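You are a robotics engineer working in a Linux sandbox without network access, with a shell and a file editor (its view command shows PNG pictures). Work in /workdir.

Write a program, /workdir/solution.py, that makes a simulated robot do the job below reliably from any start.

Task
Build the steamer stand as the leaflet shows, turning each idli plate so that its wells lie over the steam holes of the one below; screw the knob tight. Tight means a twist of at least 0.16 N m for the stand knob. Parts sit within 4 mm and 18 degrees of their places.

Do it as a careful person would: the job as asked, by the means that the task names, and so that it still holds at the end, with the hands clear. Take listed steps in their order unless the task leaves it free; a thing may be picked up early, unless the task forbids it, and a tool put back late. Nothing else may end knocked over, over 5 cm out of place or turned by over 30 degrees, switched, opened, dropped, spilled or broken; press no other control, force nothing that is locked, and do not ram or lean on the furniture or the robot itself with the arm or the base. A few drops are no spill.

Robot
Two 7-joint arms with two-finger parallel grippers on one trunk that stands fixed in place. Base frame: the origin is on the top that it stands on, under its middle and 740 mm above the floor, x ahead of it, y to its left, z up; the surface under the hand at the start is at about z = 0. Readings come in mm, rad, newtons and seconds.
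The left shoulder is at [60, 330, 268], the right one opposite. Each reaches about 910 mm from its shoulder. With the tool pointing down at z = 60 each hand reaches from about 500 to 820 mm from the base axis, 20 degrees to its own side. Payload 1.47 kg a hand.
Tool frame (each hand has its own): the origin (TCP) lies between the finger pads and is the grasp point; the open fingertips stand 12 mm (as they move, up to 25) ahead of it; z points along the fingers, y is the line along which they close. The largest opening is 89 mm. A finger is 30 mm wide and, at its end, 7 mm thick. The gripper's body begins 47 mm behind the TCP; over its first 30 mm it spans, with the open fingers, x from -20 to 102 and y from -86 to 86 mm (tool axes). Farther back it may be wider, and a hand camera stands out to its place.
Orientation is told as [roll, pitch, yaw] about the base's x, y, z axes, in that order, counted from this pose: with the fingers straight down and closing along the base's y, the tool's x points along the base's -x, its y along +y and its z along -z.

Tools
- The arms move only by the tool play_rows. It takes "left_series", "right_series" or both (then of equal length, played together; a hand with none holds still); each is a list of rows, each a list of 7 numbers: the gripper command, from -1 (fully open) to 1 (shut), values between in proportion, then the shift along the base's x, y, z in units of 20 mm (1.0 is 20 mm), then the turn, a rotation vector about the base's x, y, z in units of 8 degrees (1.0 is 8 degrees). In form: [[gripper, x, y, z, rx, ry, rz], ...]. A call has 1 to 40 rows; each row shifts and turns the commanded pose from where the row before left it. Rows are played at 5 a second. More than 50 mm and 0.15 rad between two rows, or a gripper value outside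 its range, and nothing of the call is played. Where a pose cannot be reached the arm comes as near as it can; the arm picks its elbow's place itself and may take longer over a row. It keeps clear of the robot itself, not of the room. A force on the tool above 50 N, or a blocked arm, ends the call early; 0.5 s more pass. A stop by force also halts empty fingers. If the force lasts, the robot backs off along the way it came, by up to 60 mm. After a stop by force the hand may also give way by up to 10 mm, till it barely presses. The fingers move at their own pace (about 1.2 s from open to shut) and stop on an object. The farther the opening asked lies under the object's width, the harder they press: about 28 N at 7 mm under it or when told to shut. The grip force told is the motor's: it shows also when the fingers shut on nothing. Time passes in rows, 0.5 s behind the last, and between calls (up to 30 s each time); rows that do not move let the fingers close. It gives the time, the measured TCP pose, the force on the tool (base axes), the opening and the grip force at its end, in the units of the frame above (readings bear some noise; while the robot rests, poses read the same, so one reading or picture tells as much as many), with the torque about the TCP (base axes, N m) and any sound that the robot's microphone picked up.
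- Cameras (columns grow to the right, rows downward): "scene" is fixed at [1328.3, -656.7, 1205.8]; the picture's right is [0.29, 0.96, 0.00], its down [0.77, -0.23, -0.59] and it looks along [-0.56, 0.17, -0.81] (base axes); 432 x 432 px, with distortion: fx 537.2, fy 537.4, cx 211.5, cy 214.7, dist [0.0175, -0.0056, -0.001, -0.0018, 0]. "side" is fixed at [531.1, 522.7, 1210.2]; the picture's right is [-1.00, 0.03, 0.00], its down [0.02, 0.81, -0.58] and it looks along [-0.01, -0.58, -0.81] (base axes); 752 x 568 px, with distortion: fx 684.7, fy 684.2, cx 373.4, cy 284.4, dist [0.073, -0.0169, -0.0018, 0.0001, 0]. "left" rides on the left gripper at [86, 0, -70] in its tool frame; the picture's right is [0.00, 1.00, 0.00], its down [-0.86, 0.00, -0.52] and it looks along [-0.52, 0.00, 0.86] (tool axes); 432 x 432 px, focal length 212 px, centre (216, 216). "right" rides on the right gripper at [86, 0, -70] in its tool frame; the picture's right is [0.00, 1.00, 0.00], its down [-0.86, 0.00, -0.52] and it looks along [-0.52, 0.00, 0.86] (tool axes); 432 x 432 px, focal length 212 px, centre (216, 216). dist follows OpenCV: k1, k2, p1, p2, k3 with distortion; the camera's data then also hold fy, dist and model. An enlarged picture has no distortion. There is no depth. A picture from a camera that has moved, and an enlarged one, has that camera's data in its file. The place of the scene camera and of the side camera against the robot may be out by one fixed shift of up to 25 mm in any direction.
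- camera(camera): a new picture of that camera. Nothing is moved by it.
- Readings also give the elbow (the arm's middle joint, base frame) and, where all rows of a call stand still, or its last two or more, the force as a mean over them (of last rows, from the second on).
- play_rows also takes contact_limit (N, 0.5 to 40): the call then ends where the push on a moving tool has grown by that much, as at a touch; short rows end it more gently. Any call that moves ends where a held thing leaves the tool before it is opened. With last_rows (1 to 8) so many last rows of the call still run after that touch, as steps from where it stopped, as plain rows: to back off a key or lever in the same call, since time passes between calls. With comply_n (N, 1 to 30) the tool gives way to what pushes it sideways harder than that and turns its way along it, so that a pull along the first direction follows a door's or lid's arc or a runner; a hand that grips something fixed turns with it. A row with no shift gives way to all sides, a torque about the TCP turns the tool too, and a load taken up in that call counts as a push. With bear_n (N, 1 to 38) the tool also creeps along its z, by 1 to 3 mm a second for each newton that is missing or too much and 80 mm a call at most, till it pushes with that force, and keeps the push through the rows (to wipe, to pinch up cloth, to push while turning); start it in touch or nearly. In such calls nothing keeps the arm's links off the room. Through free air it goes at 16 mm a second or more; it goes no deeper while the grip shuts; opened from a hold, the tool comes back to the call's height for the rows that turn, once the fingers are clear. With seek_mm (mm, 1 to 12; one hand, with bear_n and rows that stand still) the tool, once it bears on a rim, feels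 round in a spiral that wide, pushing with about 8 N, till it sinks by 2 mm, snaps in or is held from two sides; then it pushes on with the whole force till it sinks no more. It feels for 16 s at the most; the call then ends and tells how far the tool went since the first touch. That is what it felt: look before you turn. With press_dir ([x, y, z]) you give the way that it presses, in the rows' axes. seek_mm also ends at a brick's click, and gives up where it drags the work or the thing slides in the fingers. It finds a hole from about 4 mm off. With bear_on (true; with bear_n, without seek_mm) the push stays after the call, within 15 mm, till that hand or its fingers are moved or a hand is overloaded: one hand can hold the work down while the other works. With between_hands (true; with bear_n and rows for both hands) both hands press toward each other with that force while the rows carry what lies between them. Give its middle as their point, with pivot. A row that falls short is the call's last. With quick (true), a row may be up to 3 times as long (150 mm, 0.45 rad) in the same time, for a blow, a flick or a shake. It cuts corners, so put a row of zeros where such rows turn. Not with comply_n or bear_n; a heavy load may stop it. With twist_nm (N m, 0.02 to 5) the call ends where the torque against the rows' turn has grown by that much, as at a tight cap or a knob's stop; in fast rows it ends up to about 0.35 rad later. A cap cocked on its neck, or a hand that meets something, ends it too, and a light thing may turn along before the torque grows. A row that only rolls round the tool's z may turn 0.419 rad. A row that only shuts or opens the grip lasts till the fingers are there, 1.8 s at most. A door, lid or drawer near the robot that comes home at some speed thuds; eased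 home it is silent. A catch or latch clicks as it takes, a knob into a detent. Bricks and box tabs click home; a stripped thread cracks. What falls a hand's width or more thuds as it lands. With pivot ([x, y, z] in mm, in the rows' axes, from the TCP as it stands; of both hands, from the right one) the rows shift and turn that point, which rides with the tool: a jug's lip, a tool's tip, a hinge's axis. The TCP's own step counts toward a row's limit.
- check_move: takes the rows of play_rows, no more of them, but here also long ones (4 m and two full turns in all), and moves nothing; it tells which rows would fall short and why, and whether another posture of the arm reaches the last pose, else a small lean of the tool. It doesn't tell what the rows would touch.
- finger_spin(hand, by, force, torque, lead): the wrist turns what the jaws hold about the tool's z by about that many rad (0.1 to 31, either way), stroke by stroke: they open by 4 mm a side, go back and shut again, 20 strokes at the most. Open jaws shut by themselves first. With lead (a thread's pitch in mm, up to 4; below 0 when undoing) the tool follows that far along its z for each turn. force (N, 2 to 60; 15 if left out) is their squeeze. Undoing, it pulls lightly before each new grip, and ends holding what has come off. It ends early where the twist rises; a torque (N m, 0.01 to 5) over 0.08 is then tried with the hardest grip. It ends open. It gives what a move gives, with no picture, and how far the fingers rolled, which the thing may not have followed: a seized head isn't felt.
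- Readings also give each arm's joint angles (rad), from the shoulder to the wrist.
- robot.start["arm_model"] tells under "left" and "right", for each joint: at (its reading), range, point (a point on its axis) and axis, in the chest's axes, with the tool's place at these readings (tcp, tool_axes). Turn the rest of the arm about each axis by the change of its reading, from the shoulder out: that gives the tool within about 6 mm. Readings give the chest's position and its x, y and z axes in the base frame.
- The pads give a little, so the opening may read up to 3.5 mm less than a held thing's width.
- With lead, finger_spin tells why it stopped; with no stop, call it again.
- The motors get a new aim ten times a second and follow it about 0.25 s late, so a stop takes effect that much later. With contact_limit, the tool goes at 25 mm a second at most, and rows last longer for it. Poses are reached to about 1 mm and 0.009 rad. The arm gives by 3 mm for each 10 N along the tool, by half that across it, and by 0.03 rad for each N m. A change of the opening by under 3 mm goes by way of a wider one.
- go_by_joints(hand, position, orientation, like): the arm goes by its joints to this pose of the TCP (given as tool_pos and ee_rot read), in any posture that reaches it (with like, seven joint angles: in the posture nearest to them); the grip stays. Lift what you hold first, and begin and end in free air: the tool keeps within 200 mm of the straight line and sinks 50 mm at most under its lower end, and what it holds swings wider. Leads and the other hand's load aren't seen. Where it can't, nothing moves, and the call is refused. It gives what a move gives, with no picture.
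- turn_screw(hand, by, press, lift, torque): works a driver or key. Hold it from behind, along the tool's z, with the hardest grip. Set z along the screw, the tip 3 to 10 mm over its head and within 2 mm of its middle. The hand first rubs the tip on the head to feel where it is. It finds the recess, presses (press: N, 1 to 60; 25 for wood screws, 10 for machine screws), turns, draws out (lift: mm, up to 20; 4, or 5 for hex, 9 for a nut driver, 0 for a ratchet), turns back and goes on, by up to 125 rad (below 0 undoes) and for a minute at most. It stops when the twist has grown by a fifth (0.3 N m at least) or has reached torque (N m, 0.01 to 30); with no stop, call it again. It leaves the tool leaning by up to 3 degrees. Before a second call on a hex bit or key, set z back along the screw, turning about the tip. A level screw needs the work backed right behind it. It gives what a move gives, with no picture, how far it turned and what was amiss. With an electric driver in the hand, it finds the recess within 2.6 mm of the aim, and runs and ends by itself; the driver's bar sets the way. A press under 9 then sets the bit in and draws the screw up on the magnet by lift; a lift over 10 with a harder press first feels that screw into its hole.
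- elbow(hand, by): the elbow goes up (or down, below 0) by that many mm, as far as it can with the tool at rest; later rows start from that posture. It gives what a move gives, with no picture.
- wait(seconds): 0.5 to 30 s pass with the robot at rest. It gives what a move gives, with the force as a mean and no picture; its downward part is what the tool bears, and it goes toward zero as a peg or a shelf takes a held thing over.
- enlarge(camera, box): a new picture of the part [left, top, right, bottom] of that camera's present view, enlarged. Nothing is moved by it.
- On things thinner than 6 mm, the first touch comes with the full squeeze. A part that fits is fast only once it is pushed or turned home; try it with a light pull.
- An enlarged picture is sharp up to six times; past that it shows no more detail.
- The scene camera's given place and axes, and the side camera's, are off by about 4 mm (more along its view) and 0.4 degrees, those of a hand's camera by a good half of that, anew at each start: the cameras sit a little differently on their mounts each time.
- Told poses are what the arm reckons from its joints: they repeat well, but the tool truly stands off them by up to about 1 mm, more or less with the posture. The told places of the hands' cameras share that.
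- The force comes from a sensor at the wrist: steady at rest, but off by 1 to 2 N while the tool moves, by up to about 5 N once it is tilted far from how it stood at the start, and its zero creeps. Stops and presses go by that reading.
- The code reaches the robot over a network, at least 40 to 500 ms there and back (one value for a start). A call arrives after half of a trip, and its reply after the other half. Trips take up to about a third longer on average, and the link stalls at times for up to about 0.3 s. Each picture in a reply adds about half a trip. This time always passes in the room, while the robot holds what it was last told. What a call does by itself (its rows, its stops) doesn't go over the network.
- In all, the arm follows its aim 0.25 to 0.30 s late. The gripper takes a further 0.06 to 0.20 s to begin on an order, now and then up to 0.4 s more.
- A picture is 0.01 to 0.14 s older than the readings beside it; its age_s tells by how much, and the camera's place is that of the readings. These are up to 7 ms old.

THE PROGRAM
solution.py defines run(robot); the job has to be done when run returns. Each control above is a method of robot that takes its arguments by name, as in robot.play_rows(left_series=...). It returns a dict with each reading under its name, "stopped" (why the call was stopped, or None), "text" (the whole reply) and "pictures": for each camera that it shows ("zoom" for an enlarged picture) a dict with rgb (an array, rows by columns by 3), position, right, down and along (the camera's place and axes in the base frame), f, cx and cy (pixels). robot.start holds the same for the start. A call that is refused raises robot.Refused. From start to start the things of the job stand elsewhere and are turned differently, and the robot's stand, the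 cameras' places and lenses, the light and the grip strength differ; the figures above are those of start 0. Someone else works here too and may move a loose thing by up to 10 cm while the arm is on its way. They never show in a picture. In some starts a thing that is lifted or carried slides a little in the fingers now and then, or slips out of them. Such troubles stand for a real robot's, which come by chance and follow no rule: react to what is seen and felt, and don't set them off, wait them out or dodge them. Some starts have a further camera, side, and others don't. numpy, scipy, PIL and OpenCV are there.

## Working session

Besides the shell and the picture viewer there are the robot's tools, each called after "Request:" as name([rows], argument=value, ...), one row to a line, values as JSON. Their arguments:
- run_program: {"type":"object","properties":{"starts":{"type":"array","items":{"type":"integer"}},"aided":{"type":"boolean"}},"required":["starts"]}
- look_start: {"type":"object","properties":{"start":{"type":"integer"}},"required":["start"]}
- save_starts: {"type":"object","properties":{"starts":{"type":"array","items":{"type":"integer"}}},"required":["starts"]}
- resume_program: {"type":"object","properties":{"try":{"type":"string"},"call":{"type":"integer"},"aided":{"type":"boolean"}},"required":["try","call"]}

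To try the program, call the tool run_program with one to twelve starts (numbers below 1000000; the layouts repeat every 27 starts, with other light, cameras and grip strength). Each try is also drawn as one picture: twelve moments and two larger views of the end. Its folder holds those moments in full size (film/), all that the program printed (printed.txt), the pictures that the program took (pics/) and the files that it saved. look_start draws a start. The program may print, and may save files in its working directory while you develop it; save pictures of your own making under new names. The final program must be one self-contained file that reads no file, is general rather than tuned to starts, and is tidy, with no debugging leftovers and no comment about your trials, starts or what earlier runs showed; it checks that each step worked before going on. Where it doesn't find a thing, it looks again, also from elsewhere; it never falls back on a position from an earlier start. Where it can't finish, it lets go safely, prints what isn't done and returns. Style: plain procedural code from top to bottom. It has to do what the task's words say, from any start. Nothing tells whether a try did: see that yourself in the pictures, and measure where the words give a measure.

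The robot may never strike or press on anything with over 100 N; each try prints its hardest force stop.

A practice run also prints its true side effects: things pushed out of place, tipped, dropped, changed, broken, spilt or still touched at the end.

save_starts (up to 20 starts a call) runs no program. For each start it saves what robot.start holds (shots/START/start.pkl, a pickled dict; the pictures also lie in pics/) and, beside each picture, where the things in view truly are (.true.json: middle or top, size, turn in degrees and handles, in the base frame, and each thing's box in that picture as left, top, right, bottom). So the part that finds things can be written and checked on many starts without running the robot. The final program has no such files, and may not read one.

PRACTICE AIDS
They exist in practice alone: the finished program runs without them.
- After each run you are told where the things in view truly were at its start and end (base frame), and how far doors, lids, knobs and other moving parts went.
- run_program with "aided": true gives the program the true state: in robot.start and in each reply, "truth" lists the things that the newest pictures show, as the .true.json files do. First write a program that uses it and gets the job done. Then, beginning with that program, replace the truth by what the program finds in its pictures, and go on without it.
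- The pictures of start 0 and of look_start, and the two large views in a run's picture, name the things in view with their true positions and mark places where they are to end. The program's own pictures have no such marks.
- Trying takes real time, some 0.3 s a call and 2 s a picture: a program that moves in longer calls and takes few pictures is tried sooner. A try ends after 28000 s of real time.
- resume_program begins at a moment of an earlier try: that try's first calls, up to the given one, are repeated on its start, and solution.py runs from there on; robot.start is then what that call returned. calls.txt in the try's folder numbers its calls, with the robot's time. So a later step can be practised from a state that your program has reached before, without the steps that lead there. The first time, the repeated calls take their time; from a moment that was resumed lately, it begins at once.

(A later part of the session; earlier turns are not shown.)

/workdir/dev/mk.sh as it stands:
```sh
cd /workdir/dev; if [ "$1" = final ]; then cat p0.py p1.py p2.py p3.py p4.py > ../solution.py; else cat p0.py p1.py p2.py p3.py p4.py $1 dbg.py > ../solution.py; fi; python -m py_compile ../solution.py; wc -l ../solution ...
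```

```bash
cd /workdir && cat dev/p4.py
```

```text
# ---------------------------------------------------------------- picking a part up

GRIPPED = {"pan": (1, 10), "idli": (1, 10), "long": (13, 21), "short": (13, 21), "knob": (28, 37)}  # the opening
PINCH = np.array([0.0, 0.0, 20.0])  # about where the pads hold a part, in the tool frame
LEANS = (0, -15, -24, -32, -40, 25, 50, 57)
FIRST_STROKE, STROKE, LOBE = 225, 270, 45  # degrees by which the knob is turned at a time, and between its lobes
PITCH = 1.25  # of the rod's thread
KNOB_GRIP, KNOB_OPENING = 33 * Z, 48  # where the TCP is while the knob is screwed, and the opening between strokes
TIGHT = 0.16  # N m


def seat_of(job):
    """Where the next part comes to rest on the stand."""
    return job["stack"][0]["pos"] + Z * sum(LENGTH[thing["kind"]] for thing in job["stack"])


def tip_of(job):
    return job["stack"][0]["pos"] + ROD_TOP * Z


def slant_of(kind, axis):
    """The lean of the tool at which a part with this axis, in the tool frame, stands upright."""
    return round(wrapped(np.degrees(np.arctan2(axis[0], -axis[2])), 180 if kind in SPACERS else 360))


def can_stand(slant):
    return -46 < slant < 60


def can_thread(kind, pos, axis, rod_length):
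    """Whether a small part held so can go down that much rod; the knob has to be about in line with the wrist."""
    if kind == "knob":
        return axis[2] < -0.985 and abs(pos[0] + 19 * axis[0]) < 7
    rod = pos + np.outer(np.arange(0, rod_length + 5, 5), axis)
    return -50 < slant_of(kind, axis) < 80 and box_distance(gripper_boxes(18)[6:], rod) > 6


@lru_cache(maxsize=None)
def holds(kind, lean, slant, rod_length):
    """Good places in the tool frame for the middle of a small part, with their costs.

    There is one for each zone of the pads, so that the fingers can keep off things near by.
    """
    up, axis, length = Z @ hand_rot(0, lean), Z @ hand_rot(0, slant), LENGTH[kind]
    tip, chosen = fingertips(2 * RADIUS[kind]), {}
    corners = np.array([[15.5, 0, tip], [-15.5, 0, tip]])
    gripped = np.outer(np.arange(12 if kind == "knob" else 0.5, length) - length / 2, axis)
    for place in (np.array([x, 0.0, tip - depth]) for x in range(-14, 15, 2) for depth in range(-6, 18)):
        contact = np.sum((abs(place + gripped)[:, 0] < 14) & ((place + gripped)[:, 2] < tip - 2))
        height = ((corners - place) @ up).min() + (length / 2 if abs(up @ axis) > 0.6 else RADIUS[kind])
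        overhang = max(0, 2.5 - length / 2 - ((corners - place) @ axis).min())
        if contact < 7 or height < 2:
            continue
        cost = (abs(lean) + abs(place[0])) / 4 + 1.5 * max(0, 14 - contact) + 2 * max(0, 4 - height)
        if all(can_thread(kind, place - a * length / 2, a, rod_length + 8) for a in (axis @ about(Y, -3), axis @ about(Y, 3))):
            cost += 2 * overhang
        else:
            cost += 50 + 2 * overhang if can_stand(slant) else 100  # it has to be set down and gripped anew
        zone = height // 5, (place[0] + 3) // 6
        if zone not in chosen or cost < chosen[zone][0]:
            chosen[zone] = cost, place
    return list(chosen.values())


def side_grasps(thing, rod_length):
    """Ways to grip a small part across its hole. A lean lets the rod pass by the hand."""
    kind, axis = thing["kind"], thing["rot"][:, 2]
    if is_lying(thing):
        turns = [(abs(roll), about(axis, roll) @ about(Z, heading(axis) + yaw)) for yaw in (0, 180) for roll in (0, 11, -11)]
    else:
        turns = [(3 * (kind == "knob" and yaw % 45 > 0), about(Z, heading(thing["rot"][:, 0]) + 22.5 + yaw))
                 for yaw in range(0, 360, 15)]
    for lean in LEANS:
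        for extra, turn in turns:
            rot = turn @ hand_rot(0, lean)
            for cost, place in holds(kind, lean, slant_of(kind, axis @ rot), round(rod_length)):
                for spare in (14, 8):
                    yield {"cost": cost + extra + 14 - spare, "pose": (middle(thing) - rot @ place, rot),
                           "opening": 2 * RADIUS[kind] + spare, "away": Z if extra < 5 else -rot[:, 2]}


def rim_grasps(thing):
    """Ways to pinch a disc's rim. A roll toward its middle lengthens the arm's reach."""
    for roll in (8, 14, 20, 26, 31, 0) if thing["kind"] == "pan" else (0, 10):
        height, depth = (15, 9 - roll / 6) if thing["kind"] == "pan" else (6.5, 3.2 - roll / 10)
        for angle in range(0, 360, 12):
            frame = thing["rot"] @ about(Z, angle - heading(thing["rot"][:, 0]))
            rot = frame @ DOWN @ about(X, -roll)
            pos = thing["pos"] + frame @ [0, 2.8 - RADIUS[thing["kind"]], height] + rot[:, 2] * (depth - fingertips(5))
            yield {"cost": 1.5 * abs(roll - 8 * (thing["kind"] == "pan")), "pose": (pos, rot),
                   "opening": 22 - roll / 5, "away": -rot[:, 2]}


def plan_grasp(job, things, rod_length, turn_cost=0.04):
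    """The best grasp of any of the things that the arm can get to, or None."""
    grasps, chosen = [], None
    for thing in things:
        points = obstacles(job, but=thing)
        # Things close to the stand go first, since the growing stack hems them in.
        wait = 0.7 * min(apart(thing["pos"], job["stack"][0]["pos"]), 170)
        misses = [rot for pos, rot in job["misses"] if apart(pos, middle(thing)) < RADIUS[thing["kind"]] + 25]
        for grasp in rim_grasps(thing) if thing["kind"] in DISCS else side_grasps(thing, rod_length):
            pos, rot = grasp["pose"]
            turn = np.degrees(np.arccos(np.clip((np.sum(rot * job["pose"][1]) - 1) / 2, -1, 1)))
            strain = max(0, abs(apart(pos, job["shoulder"]) - 480) - 150) / 5
            failed = sum(25 + 30 * (np.sum(rot * other) > 2.9) for other in misses)
            grasps.append({**grasp, "thing": thing, "points": points,
                           "cost": grasp["cost"] + turn_cost * turn + strain + wait + failed})
    for grasp in sorted(grasps, key=lambda grasp: grasp["cost"]):
        if chosen and grasp["cost"] > chosen["cost"] - 1:
            break
        (pos, rot), boxes = grasp["pose"], gripper_boxes(grasp["opening"])
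        gap = hand_clearance(job, grasp["points"], (pos, rot), boxes)
        grasp["cost"] += 0.4 * max(0, 12 - gap) ** 2
        if gap < 2.5 or (chosen and grasp["cost"] > chosen["cost"] - 1):
            continue
        near = pos + 30 * grasp["away"], rot
        hover = within_ring(job, near[0] + 75 * Z, 310, 900), rot
        way = way_down(job, hover, straight(hover, near) + straight(near, (pos, rot)), grasp.pop("points"), boxes, 2.5)
        if way:
            chosen = {**grasp, "near": near, "hover": hover, "way": way}
    return chosen


def look_again(job, thing):
    """Brings a thing's pose up to date from close by, and tells whether it is still about there."""
    kind = thing["kind"]
    least = 0.35 if kind == "knob" else 0.42  # the black knob shows few of its edges
    if kind in DISCS:
        rim = thing["pos"] + thing["rot"][:, 2] * RIM_HEIGHT[kind]
        view = look(job, rim, 85)
        found = best([disc_in(view, rim, 20, [kind]), fitted([view], thing, [4, 4, 4, 5, 5, 5 * (kind == "idli")])])
    else:
        view = look(job, middle(thing), 10 + 4 * RADIUS[kind])
        found = small_part_in(view, middle(thing), 12, thing["floor"], [kind])
        if found["score"] > least:
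            found = settled(job, view, found)
    if found["score"] > least:
        thing.update(found)
    return found["score"] > least


def is_holding(job):
    """Whether the fingers still have their part; forgets it if not."""
    if job["held"] is not None and not GRIPPED[job["held"]["kind"]][0] < job["opening"] < GRIPPED[job["held"]["kind"]][1]:
        job["held"] = None
    return job["held"] is not None


def measure_held(job):
    """Brings the pose of the part in the hand up to date, and tells whether it was seen there."""
    if not is_holding(job):
        return False
    held, job["held"] = job["held"], None
    disc = held["kind"] in DISCS
    view = look(job, middle(from_tool(job["pose"], held)), 75 if disc else 30)
    rolls, pitches = (range(-30, 13, 3), range(-21, 22, 7)) if disc else ([0], range(-15, 16, 5))
    guesses = [from_tool(view["pose"], {**held, "pos": PINCH + turn @ (held["pos"] - PINCH), "rot": turn @ held["rot"]})
               for turn in (about(X, roll) @ about(Y, pitch) for roll in rolls for pitch in pitches)]
    guesses = [from_tool(view["pose"], held), *matches(view, edge_field(view), guesses, 12)[:7]]
    slack = [3, 2, 2, 5, 5, 5 * (held["kind"] == "idli")] if disc else [1.5, 1, 1.5, 1, 3, 10 * (held["kind"] == "knob")]
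    found = [to_tool(view["pose"], fitted([view], guess, slack, view["pose"][1])) for guess in guesses]
    # Seen from the side, a small part looks much alike at different pitches, so the smaller change is preferred.
    found = max(found, key=lambda thing: thing["score"] - (0.1 if disc else 0.7) * np.linalg.norm(thing["rot"] - held["rot"]))
    job["held"] = found if found["score"] > 0.3 else held
    return found["score"] > 0.3


def take(job, grasp):
    """Goes down from the hovering pose, grips and comes up again; tells whether the part came along."""
    thing = grasp["thing"]
    if play(job, straight(job["pose"], grasp["near"], 20)) and lower_to(job, grasp["pose"], 4, 6) < 2:
        held = job["held"] = to_tool(job["pose"], thing)
        if held["kind"] in SPACERS and held["rot"][2, 2] > 0:
            held.update(pos=2 * middle(held) - held["pos"], rot=held["rot"] @ about(X, 180))
        set_opening(job, 0)
    if is_holding(job):
        job["loose"] = [other for other in job["loose"] if other is not thing]
        rise(job, 45)
    else:
        job["misses"].append(grasp["pose"])
        set_opening(job, grasp["opening"])
        play(job, straight(job["pose"], grasp["near"], 10))
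    hover = np.append(grasp["hover"][0][:2], max(grasp["hover"][0][2], job["pose"][0][2]))
    shift_by(job, hover - job["pose"][0], 20)
    measure_held(job)
    return is_holding(job)


def fetch(job, things, rod_length):
    """Picks up one of the things, if it can in a grip that lets it go down so much rod."""
    grasp = plan_grasp(job, things, rod_length)
    for _ in range(4):
        if grasp is None:
            break
        set_opening(job, grasp["opening"])
        if not (go(job, grasp["way"]) and look_again(job, grasp["thing"])):
            job["misses"].append(grasp["pose"])
            break
        opening, grasp = grasp["opening"], plan_grasp(job, [grasp["thing"]], rod_length, turn_cost=0.5)
        if grasp and len(straight(job["pose"], grasp["hover"], 10)) < 4:
            if grasp["opening"] != opening:
                set_opening(job, grasp["opening"])
            return take(job, grasp)
    return False


# ---------------------------------------------------------------- putting a part down

def let_go(job, lift):
    """Opens the fingers a little and takes the hand up."""
    set_opening(job, job["opening"] + 12)
    job["held"] = None
    rise(job, lift)


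def pad_corners(job):
    return box_corners(gripper_boxes(job["opening"])[:4]).reshape(-1, 3)


def resting_grip(job):
    """The tool's turn and height over the floor at which the held part rests: upright, if the hand allows it."""
    axis = DOWN @ job["held"]["rot"][:, 2]
    for direction in (Z, unit(axis * [1, 1, 0])):
        tool = turned(swing(axis, direction)) @ DOWN
        part = -(skin(job["held"]) @ tool[2]).min()
        hand = 1.5 - (box_corners(gripper_boxes(job["opening"])) @ tool[2]).min()
        if hand < part + 4 or job["held"]["kind"] in DISCS:
            break
    return tool, max(part, hand)


def set_down(job):
    """Puts the held part on the freest place of a board."""
    held, points = job["held"], obstacles(job)
    tool, height = resting_grip(job)
    others, reach = points[points[:, 2] > BOARD_TOP + 0.5], BOARD_HALF - RADIUS[held["kind"]] - 20
    places = [board["pos"] + board["rot"] @ [x, y, BOARD_TOP + height] for board in job["boards"]
              for x in np.linspace(-reach, reach, 8) for y in np.linspace(-reach, reach, 8)]
    places.sort(key=lambda p: abs(apart(p, job["shoulder"]) - 470) / 5 - min(apart(others, p).min(), 150))
    rots = sorted((about(Z, spin) @ tool for spin in range(0, 360, 20)), key=lambda rot: -np.sum(rot * job["pose"][1]))
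    for place in [p for p in places if apart(others, p).min() > RADIUS[held["kind"]] + 10][:12]:
        for rot in rots:
            pos = place - rot @ middle(held) * [1, 1, 0]
            hover, near = (pos + 70 * Z, rot), (pos + 4 * Z, rot)
            way = way_down(job, hover, straight(hover, (pos + 2 * Z, rot)), points, gripper_boxes(job["opening"] + 12), 7)
            if way:
                if go(job, way) and measure_held(job):
                    if lower_to(job, near, 5, 5) < 2:
                        lower_to(job, (pos - 3 * Z, rot), 1, 2.5)
                    if is_holding(job):
                        job["loose"].append({**from_tool(job["pose"], job["held"]), "floor": BOARD_TOP})
                    let_go(job, 80)
                return


def sighting_poses(job, spin):
    """Two poses, turned as for threading, from which the camera sees the rod's tip past the held part."""
    held = job["held"]
    across = (about(Z, spin) @ held["rot"].T)[:, 1]
    back = 20 + 35 * max(0, held["rot"][0, 2])
    offsets = [(-20, -108, 32), (-90, -10, 32)] if held["kind"] in DISCS else [(-back - 20, 45, 60), (-back, -38, 30)]
    return [pose_that_puts(held, tip_of(job) + about(Z, heading(across) + 90) @ offset, about(Z, spin)) for offset in offsets]


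def wanted_spins(job, kind):
    """The turns about the rod in which a part may go on: a plate's wells go over the steam holes below."""
    below = [thing for thing in job["stack"] if thing["kind"] == "idli"]
    if kind == "idli" and below:
        return heading(below[-1]["rot"][:, 0]) + np.array([60, 180, 300])
    return np.arange(0, 360, 15)


def release_pose(job, spin):
    """The pose in which the held part is on its seat, or as near as the hand can take it."""
    pos, rot = pose_that_puts(job["held"], seat_of(job), about(Z, spin))
    points, boxes = np.vstack([skin(thing) for thing in job["stack"][-2:]]), gripper_boxes(job["opening"] + 12)
    lift = max(0, 1 - ((pad_corners(job) - job["held"]["pos"]) @ rot[2]).min())
    while lift < 20 and hand_clearance(job, points, (pos + lift * Z, rot), boxes[4:]) < 4:
        lift += 2
    return pos + lift * Z, rot


def plan_threading(job):
    """The turn about the rod at which the held part goes on, and a way to above the rod, or None."""
    held, seat, points = job["held"], seat_of(job), obstacles(job)
    if held["kind"] not in DISCS and not can_thread(held["kind"], held["pos"], held["rot"][:, 2], 0):
        return None

    def cost(spin):
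        yaw = heading((about(Z, spin) @ held["rot"].T)[:, 0])
        return (abs(wrapped(yaw - heading(job["pose"][1][:, 0]))) +
                3 * max(0, abs(wrapped(yaw - heading(seat - job["shoulder"]))) - 130))

    for spin in sorted(wanted_spins(job, held["kind"]), key=cost):
        first, second = sighting_poses(job, spin)
        entry = pose_that_puts(held, tip_of(job) + 20 * Z, about(Z, spin))
        poses = straight(first, second) + straight(second, entry)
        if held["kind"] == "knob":
            poses += [pose_that_puts(held, tip_of(job), about(Z, spin - turn)) for turn in range(0, FIRST_STROKE + 20, 15)]
        else:
            poses += straight(entry, release_pose(job, spin))
        way = way_down(job, first, poses, points, gripper_boxes(job["opening"] + 12), 0.9)
        if way:
            return spin, way
    return None


def sight_rod(job, spin):
    """Measures the rod's tip from both sighting poses, and tells whether it was about where expected."""
    views = []
    for index in range(2):
        if index and not play(job, straight(job["pose"], sighting_poses(job, spin)[index])):
            return False
        views.append(look(job, tip_of(job), 26))
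        rod = rod_in(views[-1], job["stack"][0]["pos"], 12)
        if rod["score"] < 0.45:
            return False
    tip = point_at_height(views[1], project(views[1], rod["pos"] + ROD_TOP * Z), tip_of(job)[2])
    rod = fitted(views, {**rod, "pos": tip - ROD_TOP * Z}, [3, 3, 1, 0, 0, 0])
    if rod["score"] > 0.45:
        put_stack(job, rod["pos"])
    return rod["score"] > 0.45


def held_height(job):
    return from_tool(job["pose"], job["held"])["pos"][2]


def thread(job, spin, offset):
    """Feels the held part onto the rod's tip; backs off and tells so if it did not go on."""
    depth = 3.5 if job["held"]["kind"] == "knob" else 7
    pos, rot = pose_that_puts(job["held"], tip_of(job) + offset, about(Z, spin))
    if play(job, straight(job["pose"], (pos + 18 * Z, rot))) and lower_to(job, (pos + 3 * Z, rot), 4, 4) < 2:
        lower_to(job, (pos - depth * Z, rot), 1.2, 6)
        if measure_held(job) and held_height(job) < tip_of(job)[2] - 0.6 * depth:
            return True
    rise(job, 15)
    return False


def slide_down(job, spin):
    """Takes the threaded part down the rod and lets it go on its seat; lifts it off again if it sticks."""
    pos, rot = job["pose"]
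    end = pos + Z * (from_tool(release_pose(job, spin), job["held"])["pos"][2] - held_height(job))
    if lower_to(job, (end + 6 * Z, rot), 5, 8) < 3:
        for limit in (2.5, 4):
            if is_holding(job) and job["pose"][0][2] > end[2] + 2:
                lower_to(job, (end - 3 * Z, rot), 1, limit)
    seated = job["pose"][0][2] < end[2] + 3.5 or (measure_held(job) and held_height(job) < seat_of(job)[2] + 5)
    if seated or not is_holding(job):
        let_go(job, pos[2] + 35 - job["pose"][0][2])
    else:
        rise(job)


def wind(job, degrees, step, **options):
    """Turns the hand clockwise, seen from above, and gives the reply."""
    count = int(abs(degrees) / step) + 1
    rows = [row(job["grip"], turn=-Z * np.radians(degrees / count))] * count
    return note(job, job["robot"].play_rows(right_series=rows, **options))


def start_knob(job):
    """Turns the knob far enough for its thread to take, and lets it go."""
    wind(job, FIRST_STROKE, 8.3, bear_n=5, twist_nm=0.12, pivot=(tip_of(job) - job["pose"][0]).tolist())
    let_go(job, 50)


def place(job):
    """Tries to get the held part onto the rod and home, aiming a little aside once it has missed twice."""
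    for offset in [np.zeros(3), np.zeros(3), *circle(1.8, 0, 4)]:
        plan = plan_threading(job) if is_holding(job) else None
        if plan is None:
            return
        spin, way = plan
        if not (go(job, way) and is_holding(job)):
            rise(job)
        elif sight_rod(job, spin):
            if measure_held(job) and thread(job, spin, offset):
                return start_knob(job) if job["held"]["kind"] == "knob" else slide_down(job, spin)
        elif is_holding(job):
            find_stand(job)


def knob_in(view, pos):
    """The upright knob that best explains the view near a place."""
    guesses = [thing_at("knob", pos, about(Z, yaw)) for yaw in range(0, LOBE, 5)]
    return best(fitted([view], guess, [3, 3, 5, 0, 0, 5]) for guess in matches(view, edge_field(view), guesses, 14)[:3])


def part_on_seat(job, kind):
    """The part of this kind that a new view shows on top of the stack, or None."""
    if kind == "knob":
        knob = knob_in(look(job, tip_of(job) + 7 * Z, 45), tip_of(job) - 6 * Z)
        return knob if knob["score"] > 0.42 and apart(knob["pos"], seat_of(job)) < 10 else None
    rod = rod_in(look(job, tip_of(job), 26), job["stack"][0]["pos"], 12)
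    if rod["score"] > 0.5:
        put_stack(job, rod["pos"])
    seat = seat_of(job)
    if kind in DISCS:
        rim = seat + RIM_HEIGHT[kind] * Z
        part = disc_in(look(job, rim, 85), rim, 8, [kind])
    else:
        view = look(job, seat + LENGTH[kind] / 2 * Z, 40)
        part = best(fitted([view], thing_at(kind, seat + z * Z), [1, 1, 1, 0, 0, 0]) for z in (0, -1.5, 1.5))
    return part if part["score"] > 0.5 and np.linalg.norm(part["pos"] - seat) < 4.5 else None


def inspect(job, kind):
    """Looks from up to three sides whether the part now sits on the stand, and counts it if it sits right."""
    bearing = heading(seat_of(job) - job["shoulder"])
    yaws = sorted(bearing + np.array([90, 180, 270]), key=lambda yaw: -hand_rot(yaw)[:, 1] @ job["pose"][1][:, 1])
    for yaw in yaws:
        eye = seat_of(job) + about(Z, yaw) @ [-130, 0, max(335 - seat_of(job)[2], 170)]
        part = part_on_seat(job, kind) if travel(job, pose_for_eye(eye, hand_rot(yaw, -18))) else None
        if part:
            turned_right = abs(wrapped(wanted_spins(job, kind) - heading(part["rot"][:, 0]))).min() < 9
            job["stack" if turned_right else "loose"].append(part)
            return


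# ---------------------------------------------------------------- screwing the knob tight

def sight_knob(job, yaw):
    """Measures the knob on the rod from two opposite sides, and tells whether it was seen from both."""
    knob = job["stack"][-1]
    views = [look(job, middle(knob), 45) for turn in (180, 0) if travel(job, (knob["pos"] + 80 * Z, hand_rot(yaw - turn)))]
    found = [knob_in(view, knob["pos"]) for view in views]
    if sum(thing["score"] > 0.4 for thing in found) < 2:
        return False
    pos = crossing(views, [thing["pos"] + 20 * Z for thing in found]) - 20 * Z
    put_stack(job, pos)
    knob.update(pos=pos, rot=found[1]["rot"])
    return True


def knob_gap(job):
    """How far the knob is above the spacer under it."""
    return job["stack"][-1]["pos"][2] + LENGTH["knob"] - seat_of(job)[2]


def grip_knob(job):
    set_opening(job, 0)
    return GRIPPED["knob"][0] < job["opening"] < GRIPPED["knob"][1]


def stroke(job):
    """Grips the knob, turns it, lets go and winds back; tells whether it ran freely all the way."""
    knob, before = job["stack"][-1], job["joints"][6]
    # The push keeps the stand from turning along.
    free = grip_knob(job) and not wind(job, STROKE, 8.3, bear_n=6, twist_nm=0.09)["stopped"]
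    done = np.degrees(job["joints"][6] - before)
    knob["pos"] = knob["pos"] - PITCH * done / 360 * Z
    set_opening(job, KNOB_OPENING)
    wind(job, -LOBE * round(done / LOBE), 23)
    shift_by(job, knob["pos"] + KNOB_GRIP - job["pose"][0])
    return free


def twist_home(job):
    """Turns the knob on in small steps, pressing hard, and gives the twist that it then bears."""
    idle, twist = job["robot"].wait(seconds=0.5)["right_ft_torque"][2], 0.0
    if grip_knob(job):
        for _ in range(25):
            twist = wind(job, 4, 1.5, bear_n=20)["right_ft_torque"][2] - idle
            if twist > 1.45 * TIGHT:
                break
    return twist


def tighten(job):
    """Screws the knob down and tight, and tells whether it measures so."""
    knob = job["stack"][-1]
    yaw = heading(knob["pos"] - job["shoulder"]) + STROKE / 2 - 180
    set_opening(job, KNOB_OPENING)
    for aside in (0, -25, -50, 0):
        if not sight_knob(job, yaw + aside):
            continue
        pos, rot = knob["pos"] + KNOB_GRIP, hand_rot(yaw + wrapped(heading(knob["rot"][:, 0]) + LOBE / 2 - yaw, LOBE))
        twist = 0.0
        if play(job, straight(job["pose"], (pos + 25 * Z, rot))) and lower_to(job, (pos, rot), 4, 5) < 2:
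            for _ in range(10):
                if not stroke(job):
                    break
            if knob_gap(job) < 4:
                twist = twist_home(job)
        set_opening(job, KNOB_OPENING)
        rise(job, 60)
        if twist > 1.2 * TIGHT and sight_knob(job, yaw + aside) and knob_gap(job) < 4:
            print(f"The knob is tight, at {twist:.2f} N m.")
            return True
    return False


# ---------------------------------------------------------------- the job

def look_round(job):
    """Finds the stand and the loose parts anew, with an empty hand."""
    rise(job)
    set_opening(job, 89)
    find_stand(job)
    survey(job)


def hemmed_in(job):
    """The small parts that could no longer be gripped once the next disc is on the stand."""
    seat, things = seat_of(job), []
    for thing in job["loose"]:
        if thing["kind"] not in DISCS and apart(thing["pos"], seat) < 180:
            leeway = 6 * unit((thing["pos"] - seat) * [1, 1, 0])
            stack = job["stack"] + [thing_at("pan", seat + leeway + z * Z) for z in (-8, 4)]
            if plan_grasp({**job, "stack": stack}, [thing], 0) is None:
                things.append(thing)
    return things


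def make_room(job):
    """Moves away the small parts that the next disc would hem in."""
    for _ in range(4):
        things = hemmed_in(job)
        if not things or is_holding(job):
            return
        if fetch(job, things, 0):
            set_down(job)
        else:
            look_round(job)


def add_part(job, kind):
    """Gets a part of this kind onto the stand, and tells whether it did."""
    count = len(job["stack"])
    for _ in range(8):
        rod_length = tip_of(job)[2] - seat_of(job)[2]
        rise(job)
        fetched = not is_holding(job) and fetch(job, [t for t in job["loose"] if t["kind"] == kind], rod_length)
        ready = fetched and plan_threading(job) is not None
        if ready:
            place(job)
        if is_holding(job):
            set_down(job)
        if is_holding(job):
            return False
        if ready:
            inspect(job, kind)
        if len(job["stack"]) > count:
            return True
        if missing_kinds(job) or not fetched:
            look_round(job)
    return False


def build(job):
    """Does the job and gives the steps that are left undone."""
    for viewpoints in (VIEWPOINTS[::-1], OTHER_VIEWPOINTS):
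        if len(job["boards"]) < 2 or not job["leaflets"]:
            find_fixtures(job, viewpoints)
    if not any(find_stand(job) and calibrate(job) for _ in range(3)):
        return ["finding the stand, and all that follows"]
    survey(job)
    for kind in ORDER[1:]:
        if kind in DISCS:
            make_room(job)
        if not add_part(job, kind):
            return [f"putting on the {NAMES[kind]}" for kind in ORDER[len(job["stack"]):]]
    return [] if tighten(job) else ["screwing the knob tight"]


def withdraw(job):
    """Puts down what the hand still holds, and takes the hand clear."""
    rise(job)
    if is_holding(job) and visit(job, VIEWPOINTS[1]):
        set_down(job)
    if is_holding(job):
        lower_to(job, (job["pose"][0] * [1, 1, 0], job["pose"][1]), 5, 3)
        let_go(job, 80)
    visit(job, VIEWPOINTS[0])


def begin(robot):
    """Raises both hands, parks the left one and returns the state of the job."""
    job = {"robot": robot, "arm": arm_of(robot.start), "lens": robot.start["pictures"]["right"], "mount": np.zeros(6),
           "grip": -1.0, "held": None, "boards": [], "leaflets": [], "loose": [], "stack": [], "misses": []}
    job["shoulder"] = job["arm"]["points"][0]
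    left, right = np.array(robot.start["left_tool_pos"]), np.array(robot.start["right_tool_pos"])
    note(job, robot.play_rows(
        left_series=[row(-1, Z * (340 - left[2]) / 4)] * 4 + [row(-1, (380 - left) * [1, 1, 0] / 12, 0.05 * Z)] * 12,
        right_series=[row(-1, Z * (350 - right[2]) / 4)] * 4 + [row(-1)] * 12))
    return job


def run(robot):
    job = begin(robot)
    try:
        undone = build(job)
    except robot.Refused as refusal:
        undone = [f"all after part {len(job['stack'])} of {len(ORDER)}, since the robot refused a call ({refusal})"]
    withdraw(job)
    print("Not done: " + "; ".join(undone) + "." if undone else "The steamer stand is built.")
```

```bash
cd /workdir/dev && sh mk.sh && cat dbg.py && cat st.py && (time python t9b.py 10 7) 2>&1 | tail -30
```

```text
1552 ../solution.py

# ======== development wrapper (not part of the final program)
import pickle as _pk, time as _tm, traceback as _tb
_LOG=[]; _ST={'clock':0,'truth':None,'n':0,'pic':0}
def _slim(x,d=0):
    if isinstance(x,dict):
        if 'robot' in x: return 'job'
        return {k:_slim(v,d+1) for k,v in x.items() if k not in('rgb','clear','pictures','arm_model')}
    if isinstance(x,(list,tuple)): return [_slim(v,d+1) for v in x]
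    return x
def _state(job): return _slim({k:v for k,v in job.items() if k not in('robot','arm','lens')})
class _Robot:
    def __init__(s,r): s.r=r; s.start=r.start; s.Refused=r.Refused
    def __getattr__(s,name):
        def call(**kw):
            _ST['n']+=1
            try: o=getattr(s.r,name)(**kw)
            except s.Refused as x: print(_ST['n'],'refused',name,str(x)[:150]); _LOG.append(dict(t='call',n=_ST['n'],clock=_ST['clock'],name=name,kw=kw,out={})); raise
            if 'clock' in o: _ST['clock']=o['clock']
            e=dict(t='call',n=_ST['n'],clock=_ST['clock'],name=name,kw=kw,out=_slim(o))
            for p in o.get('pictures',{}).values():
                p['id']=_ST['n']; e['pic']={**_slim(p),'png':cv2.imencode('.png',p['rgb'],[cv2.IMWRITE_PNG_COMPRESSION,1])[1]}
            _LOG.append(e); return o
        return call
def _wrap(name):
    f=globals()[name]
    def g(*a,**k):
        t=_tm.process_time(); e=dict(t='fn',name=name,n=_ST['n'],clock=_ST['clock'],args=_slim(a),kw=_slim(k))
        if a and isinstance(a[0],dict) and 'robot' in a[0]: e['job']=_state(a[0]); _ST['job']=a[0]
        _LOG.append(e); o=f(*a,**k); e.update(out=_slim(o),cpu=_tm.process_time()-t,end=_ST['n']); return o
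    globals()[name]=g
_vo=view_of
def view_of(job,p): return {**_vo(job,p),'id':p.get('id'),'opening':job['opening']}
for _n in 'disc_in small_part_in rod_in fitted travel find_stand calibrate survey find_parts find_fixtures fetch plan_grasp look_again take measure_held thread slide_down place plan_threading sight_rod set_down screw_knob inspect part_on_seat add_part make_room rise let_go find_strays tighten stroke start_knob knob_in sight_knob twist_home look_round'.split():
    if _n in globals(): _wrap(_n)
_run=run
def run(robot):
    try: _run(_Robot(robot))
    except BaseException: print(_tb.format_exc()[-900:])
    print(' '.join(f"{e['n']}{e['name'][:6]}" for e in _LOG if e['t']=='fn' and (e['name'] in('survey','set_down') or (e.get('out') is False and e['name'] not in('stroke','rise','travel')))))
    print('clock',_ST['clock'],'calls',_ST['n'],'cpu',round(_tm.process_time()))
    _pk.dump(dict(log=_LOG,start=robot.start,job=_state(_ST['job'])),open('log.pkl','wb'))
from lg import *
import collections
# score margins and forces over runs
S=collections.defaultdict(list)
for run in map(int,sys.argv[1:]):
  for L in logs(run):
    for i,e in enumerate(L.log):
        if e['t']!='fn': continue
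        sub=lambda *names:[x for x in L.log[i+1:] if x['t']=='fn' and x['name'] in names and e['n']<x['n']<=e['end']]
        tag=f"{L.name}:{e['end']}"
        if e['name']=='look_again':
            k=e['args'][1]['kind']; x=sub('small_part_in','disc_in')
            if x: S['again '+k].append((x[0]['out']['score'],tag))
        if e['name']=='measure_held' and e['end']>e['n']:
            x=sub('fitted')[:8]; S['held '+x[0]['out']['kind']].append((max(y['out']['score'] for y in x),tag))
        if e['name']=='sight_rod': S['rod']+=[(x['out']['score'],tag) for x in sub('rod_in')]
        if e['name']=='part_on_seat': S['seat '+e['args'][1]].append((e['out']['score'] if e['out'] else 0,tag))
        if e['name']=='sight_knob': S['sightknob']+=[(x['out']['score'],tag) for x in sub('knob_in')]
    F=[(np.linalg.norm(e['out']['right_force']),n) for n,e in L.calls.items() if 'right_force' in e['out'] and 'bear_n' not in e['kw']]
    snd=[(n,l[:50]) for n,e in L.calls.items() for l in e['out'].get('text','').split('\n') if 'heard' in l or 'sound' in l]
    j=L.job(L.end)
    print(L.name,'maxF %.1f@%d'%max(F),snd,'gap %.1f'%knob_gap(j) if len(j['stack'])==14 else '')
for k,v in sorted(S.items()):
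    v.sort(); print(k,len(v),'med %.2f'%v[len(v)//2][0],' '.join(f'{s:.2f}({t})' for s,t in v[:3]))
10 p8 s40 p8 l40+ i0 l32 i0 l24 i0 l15/75 i0 s0+ k0+ 7s
7 p8 s40 p20 l40 i0 l32 i0+ l24 i0 l0 i0 s15 k32/58 > k0 6s

real	0m13.107s
user	0m13.009s
sys	0m0.240s
```

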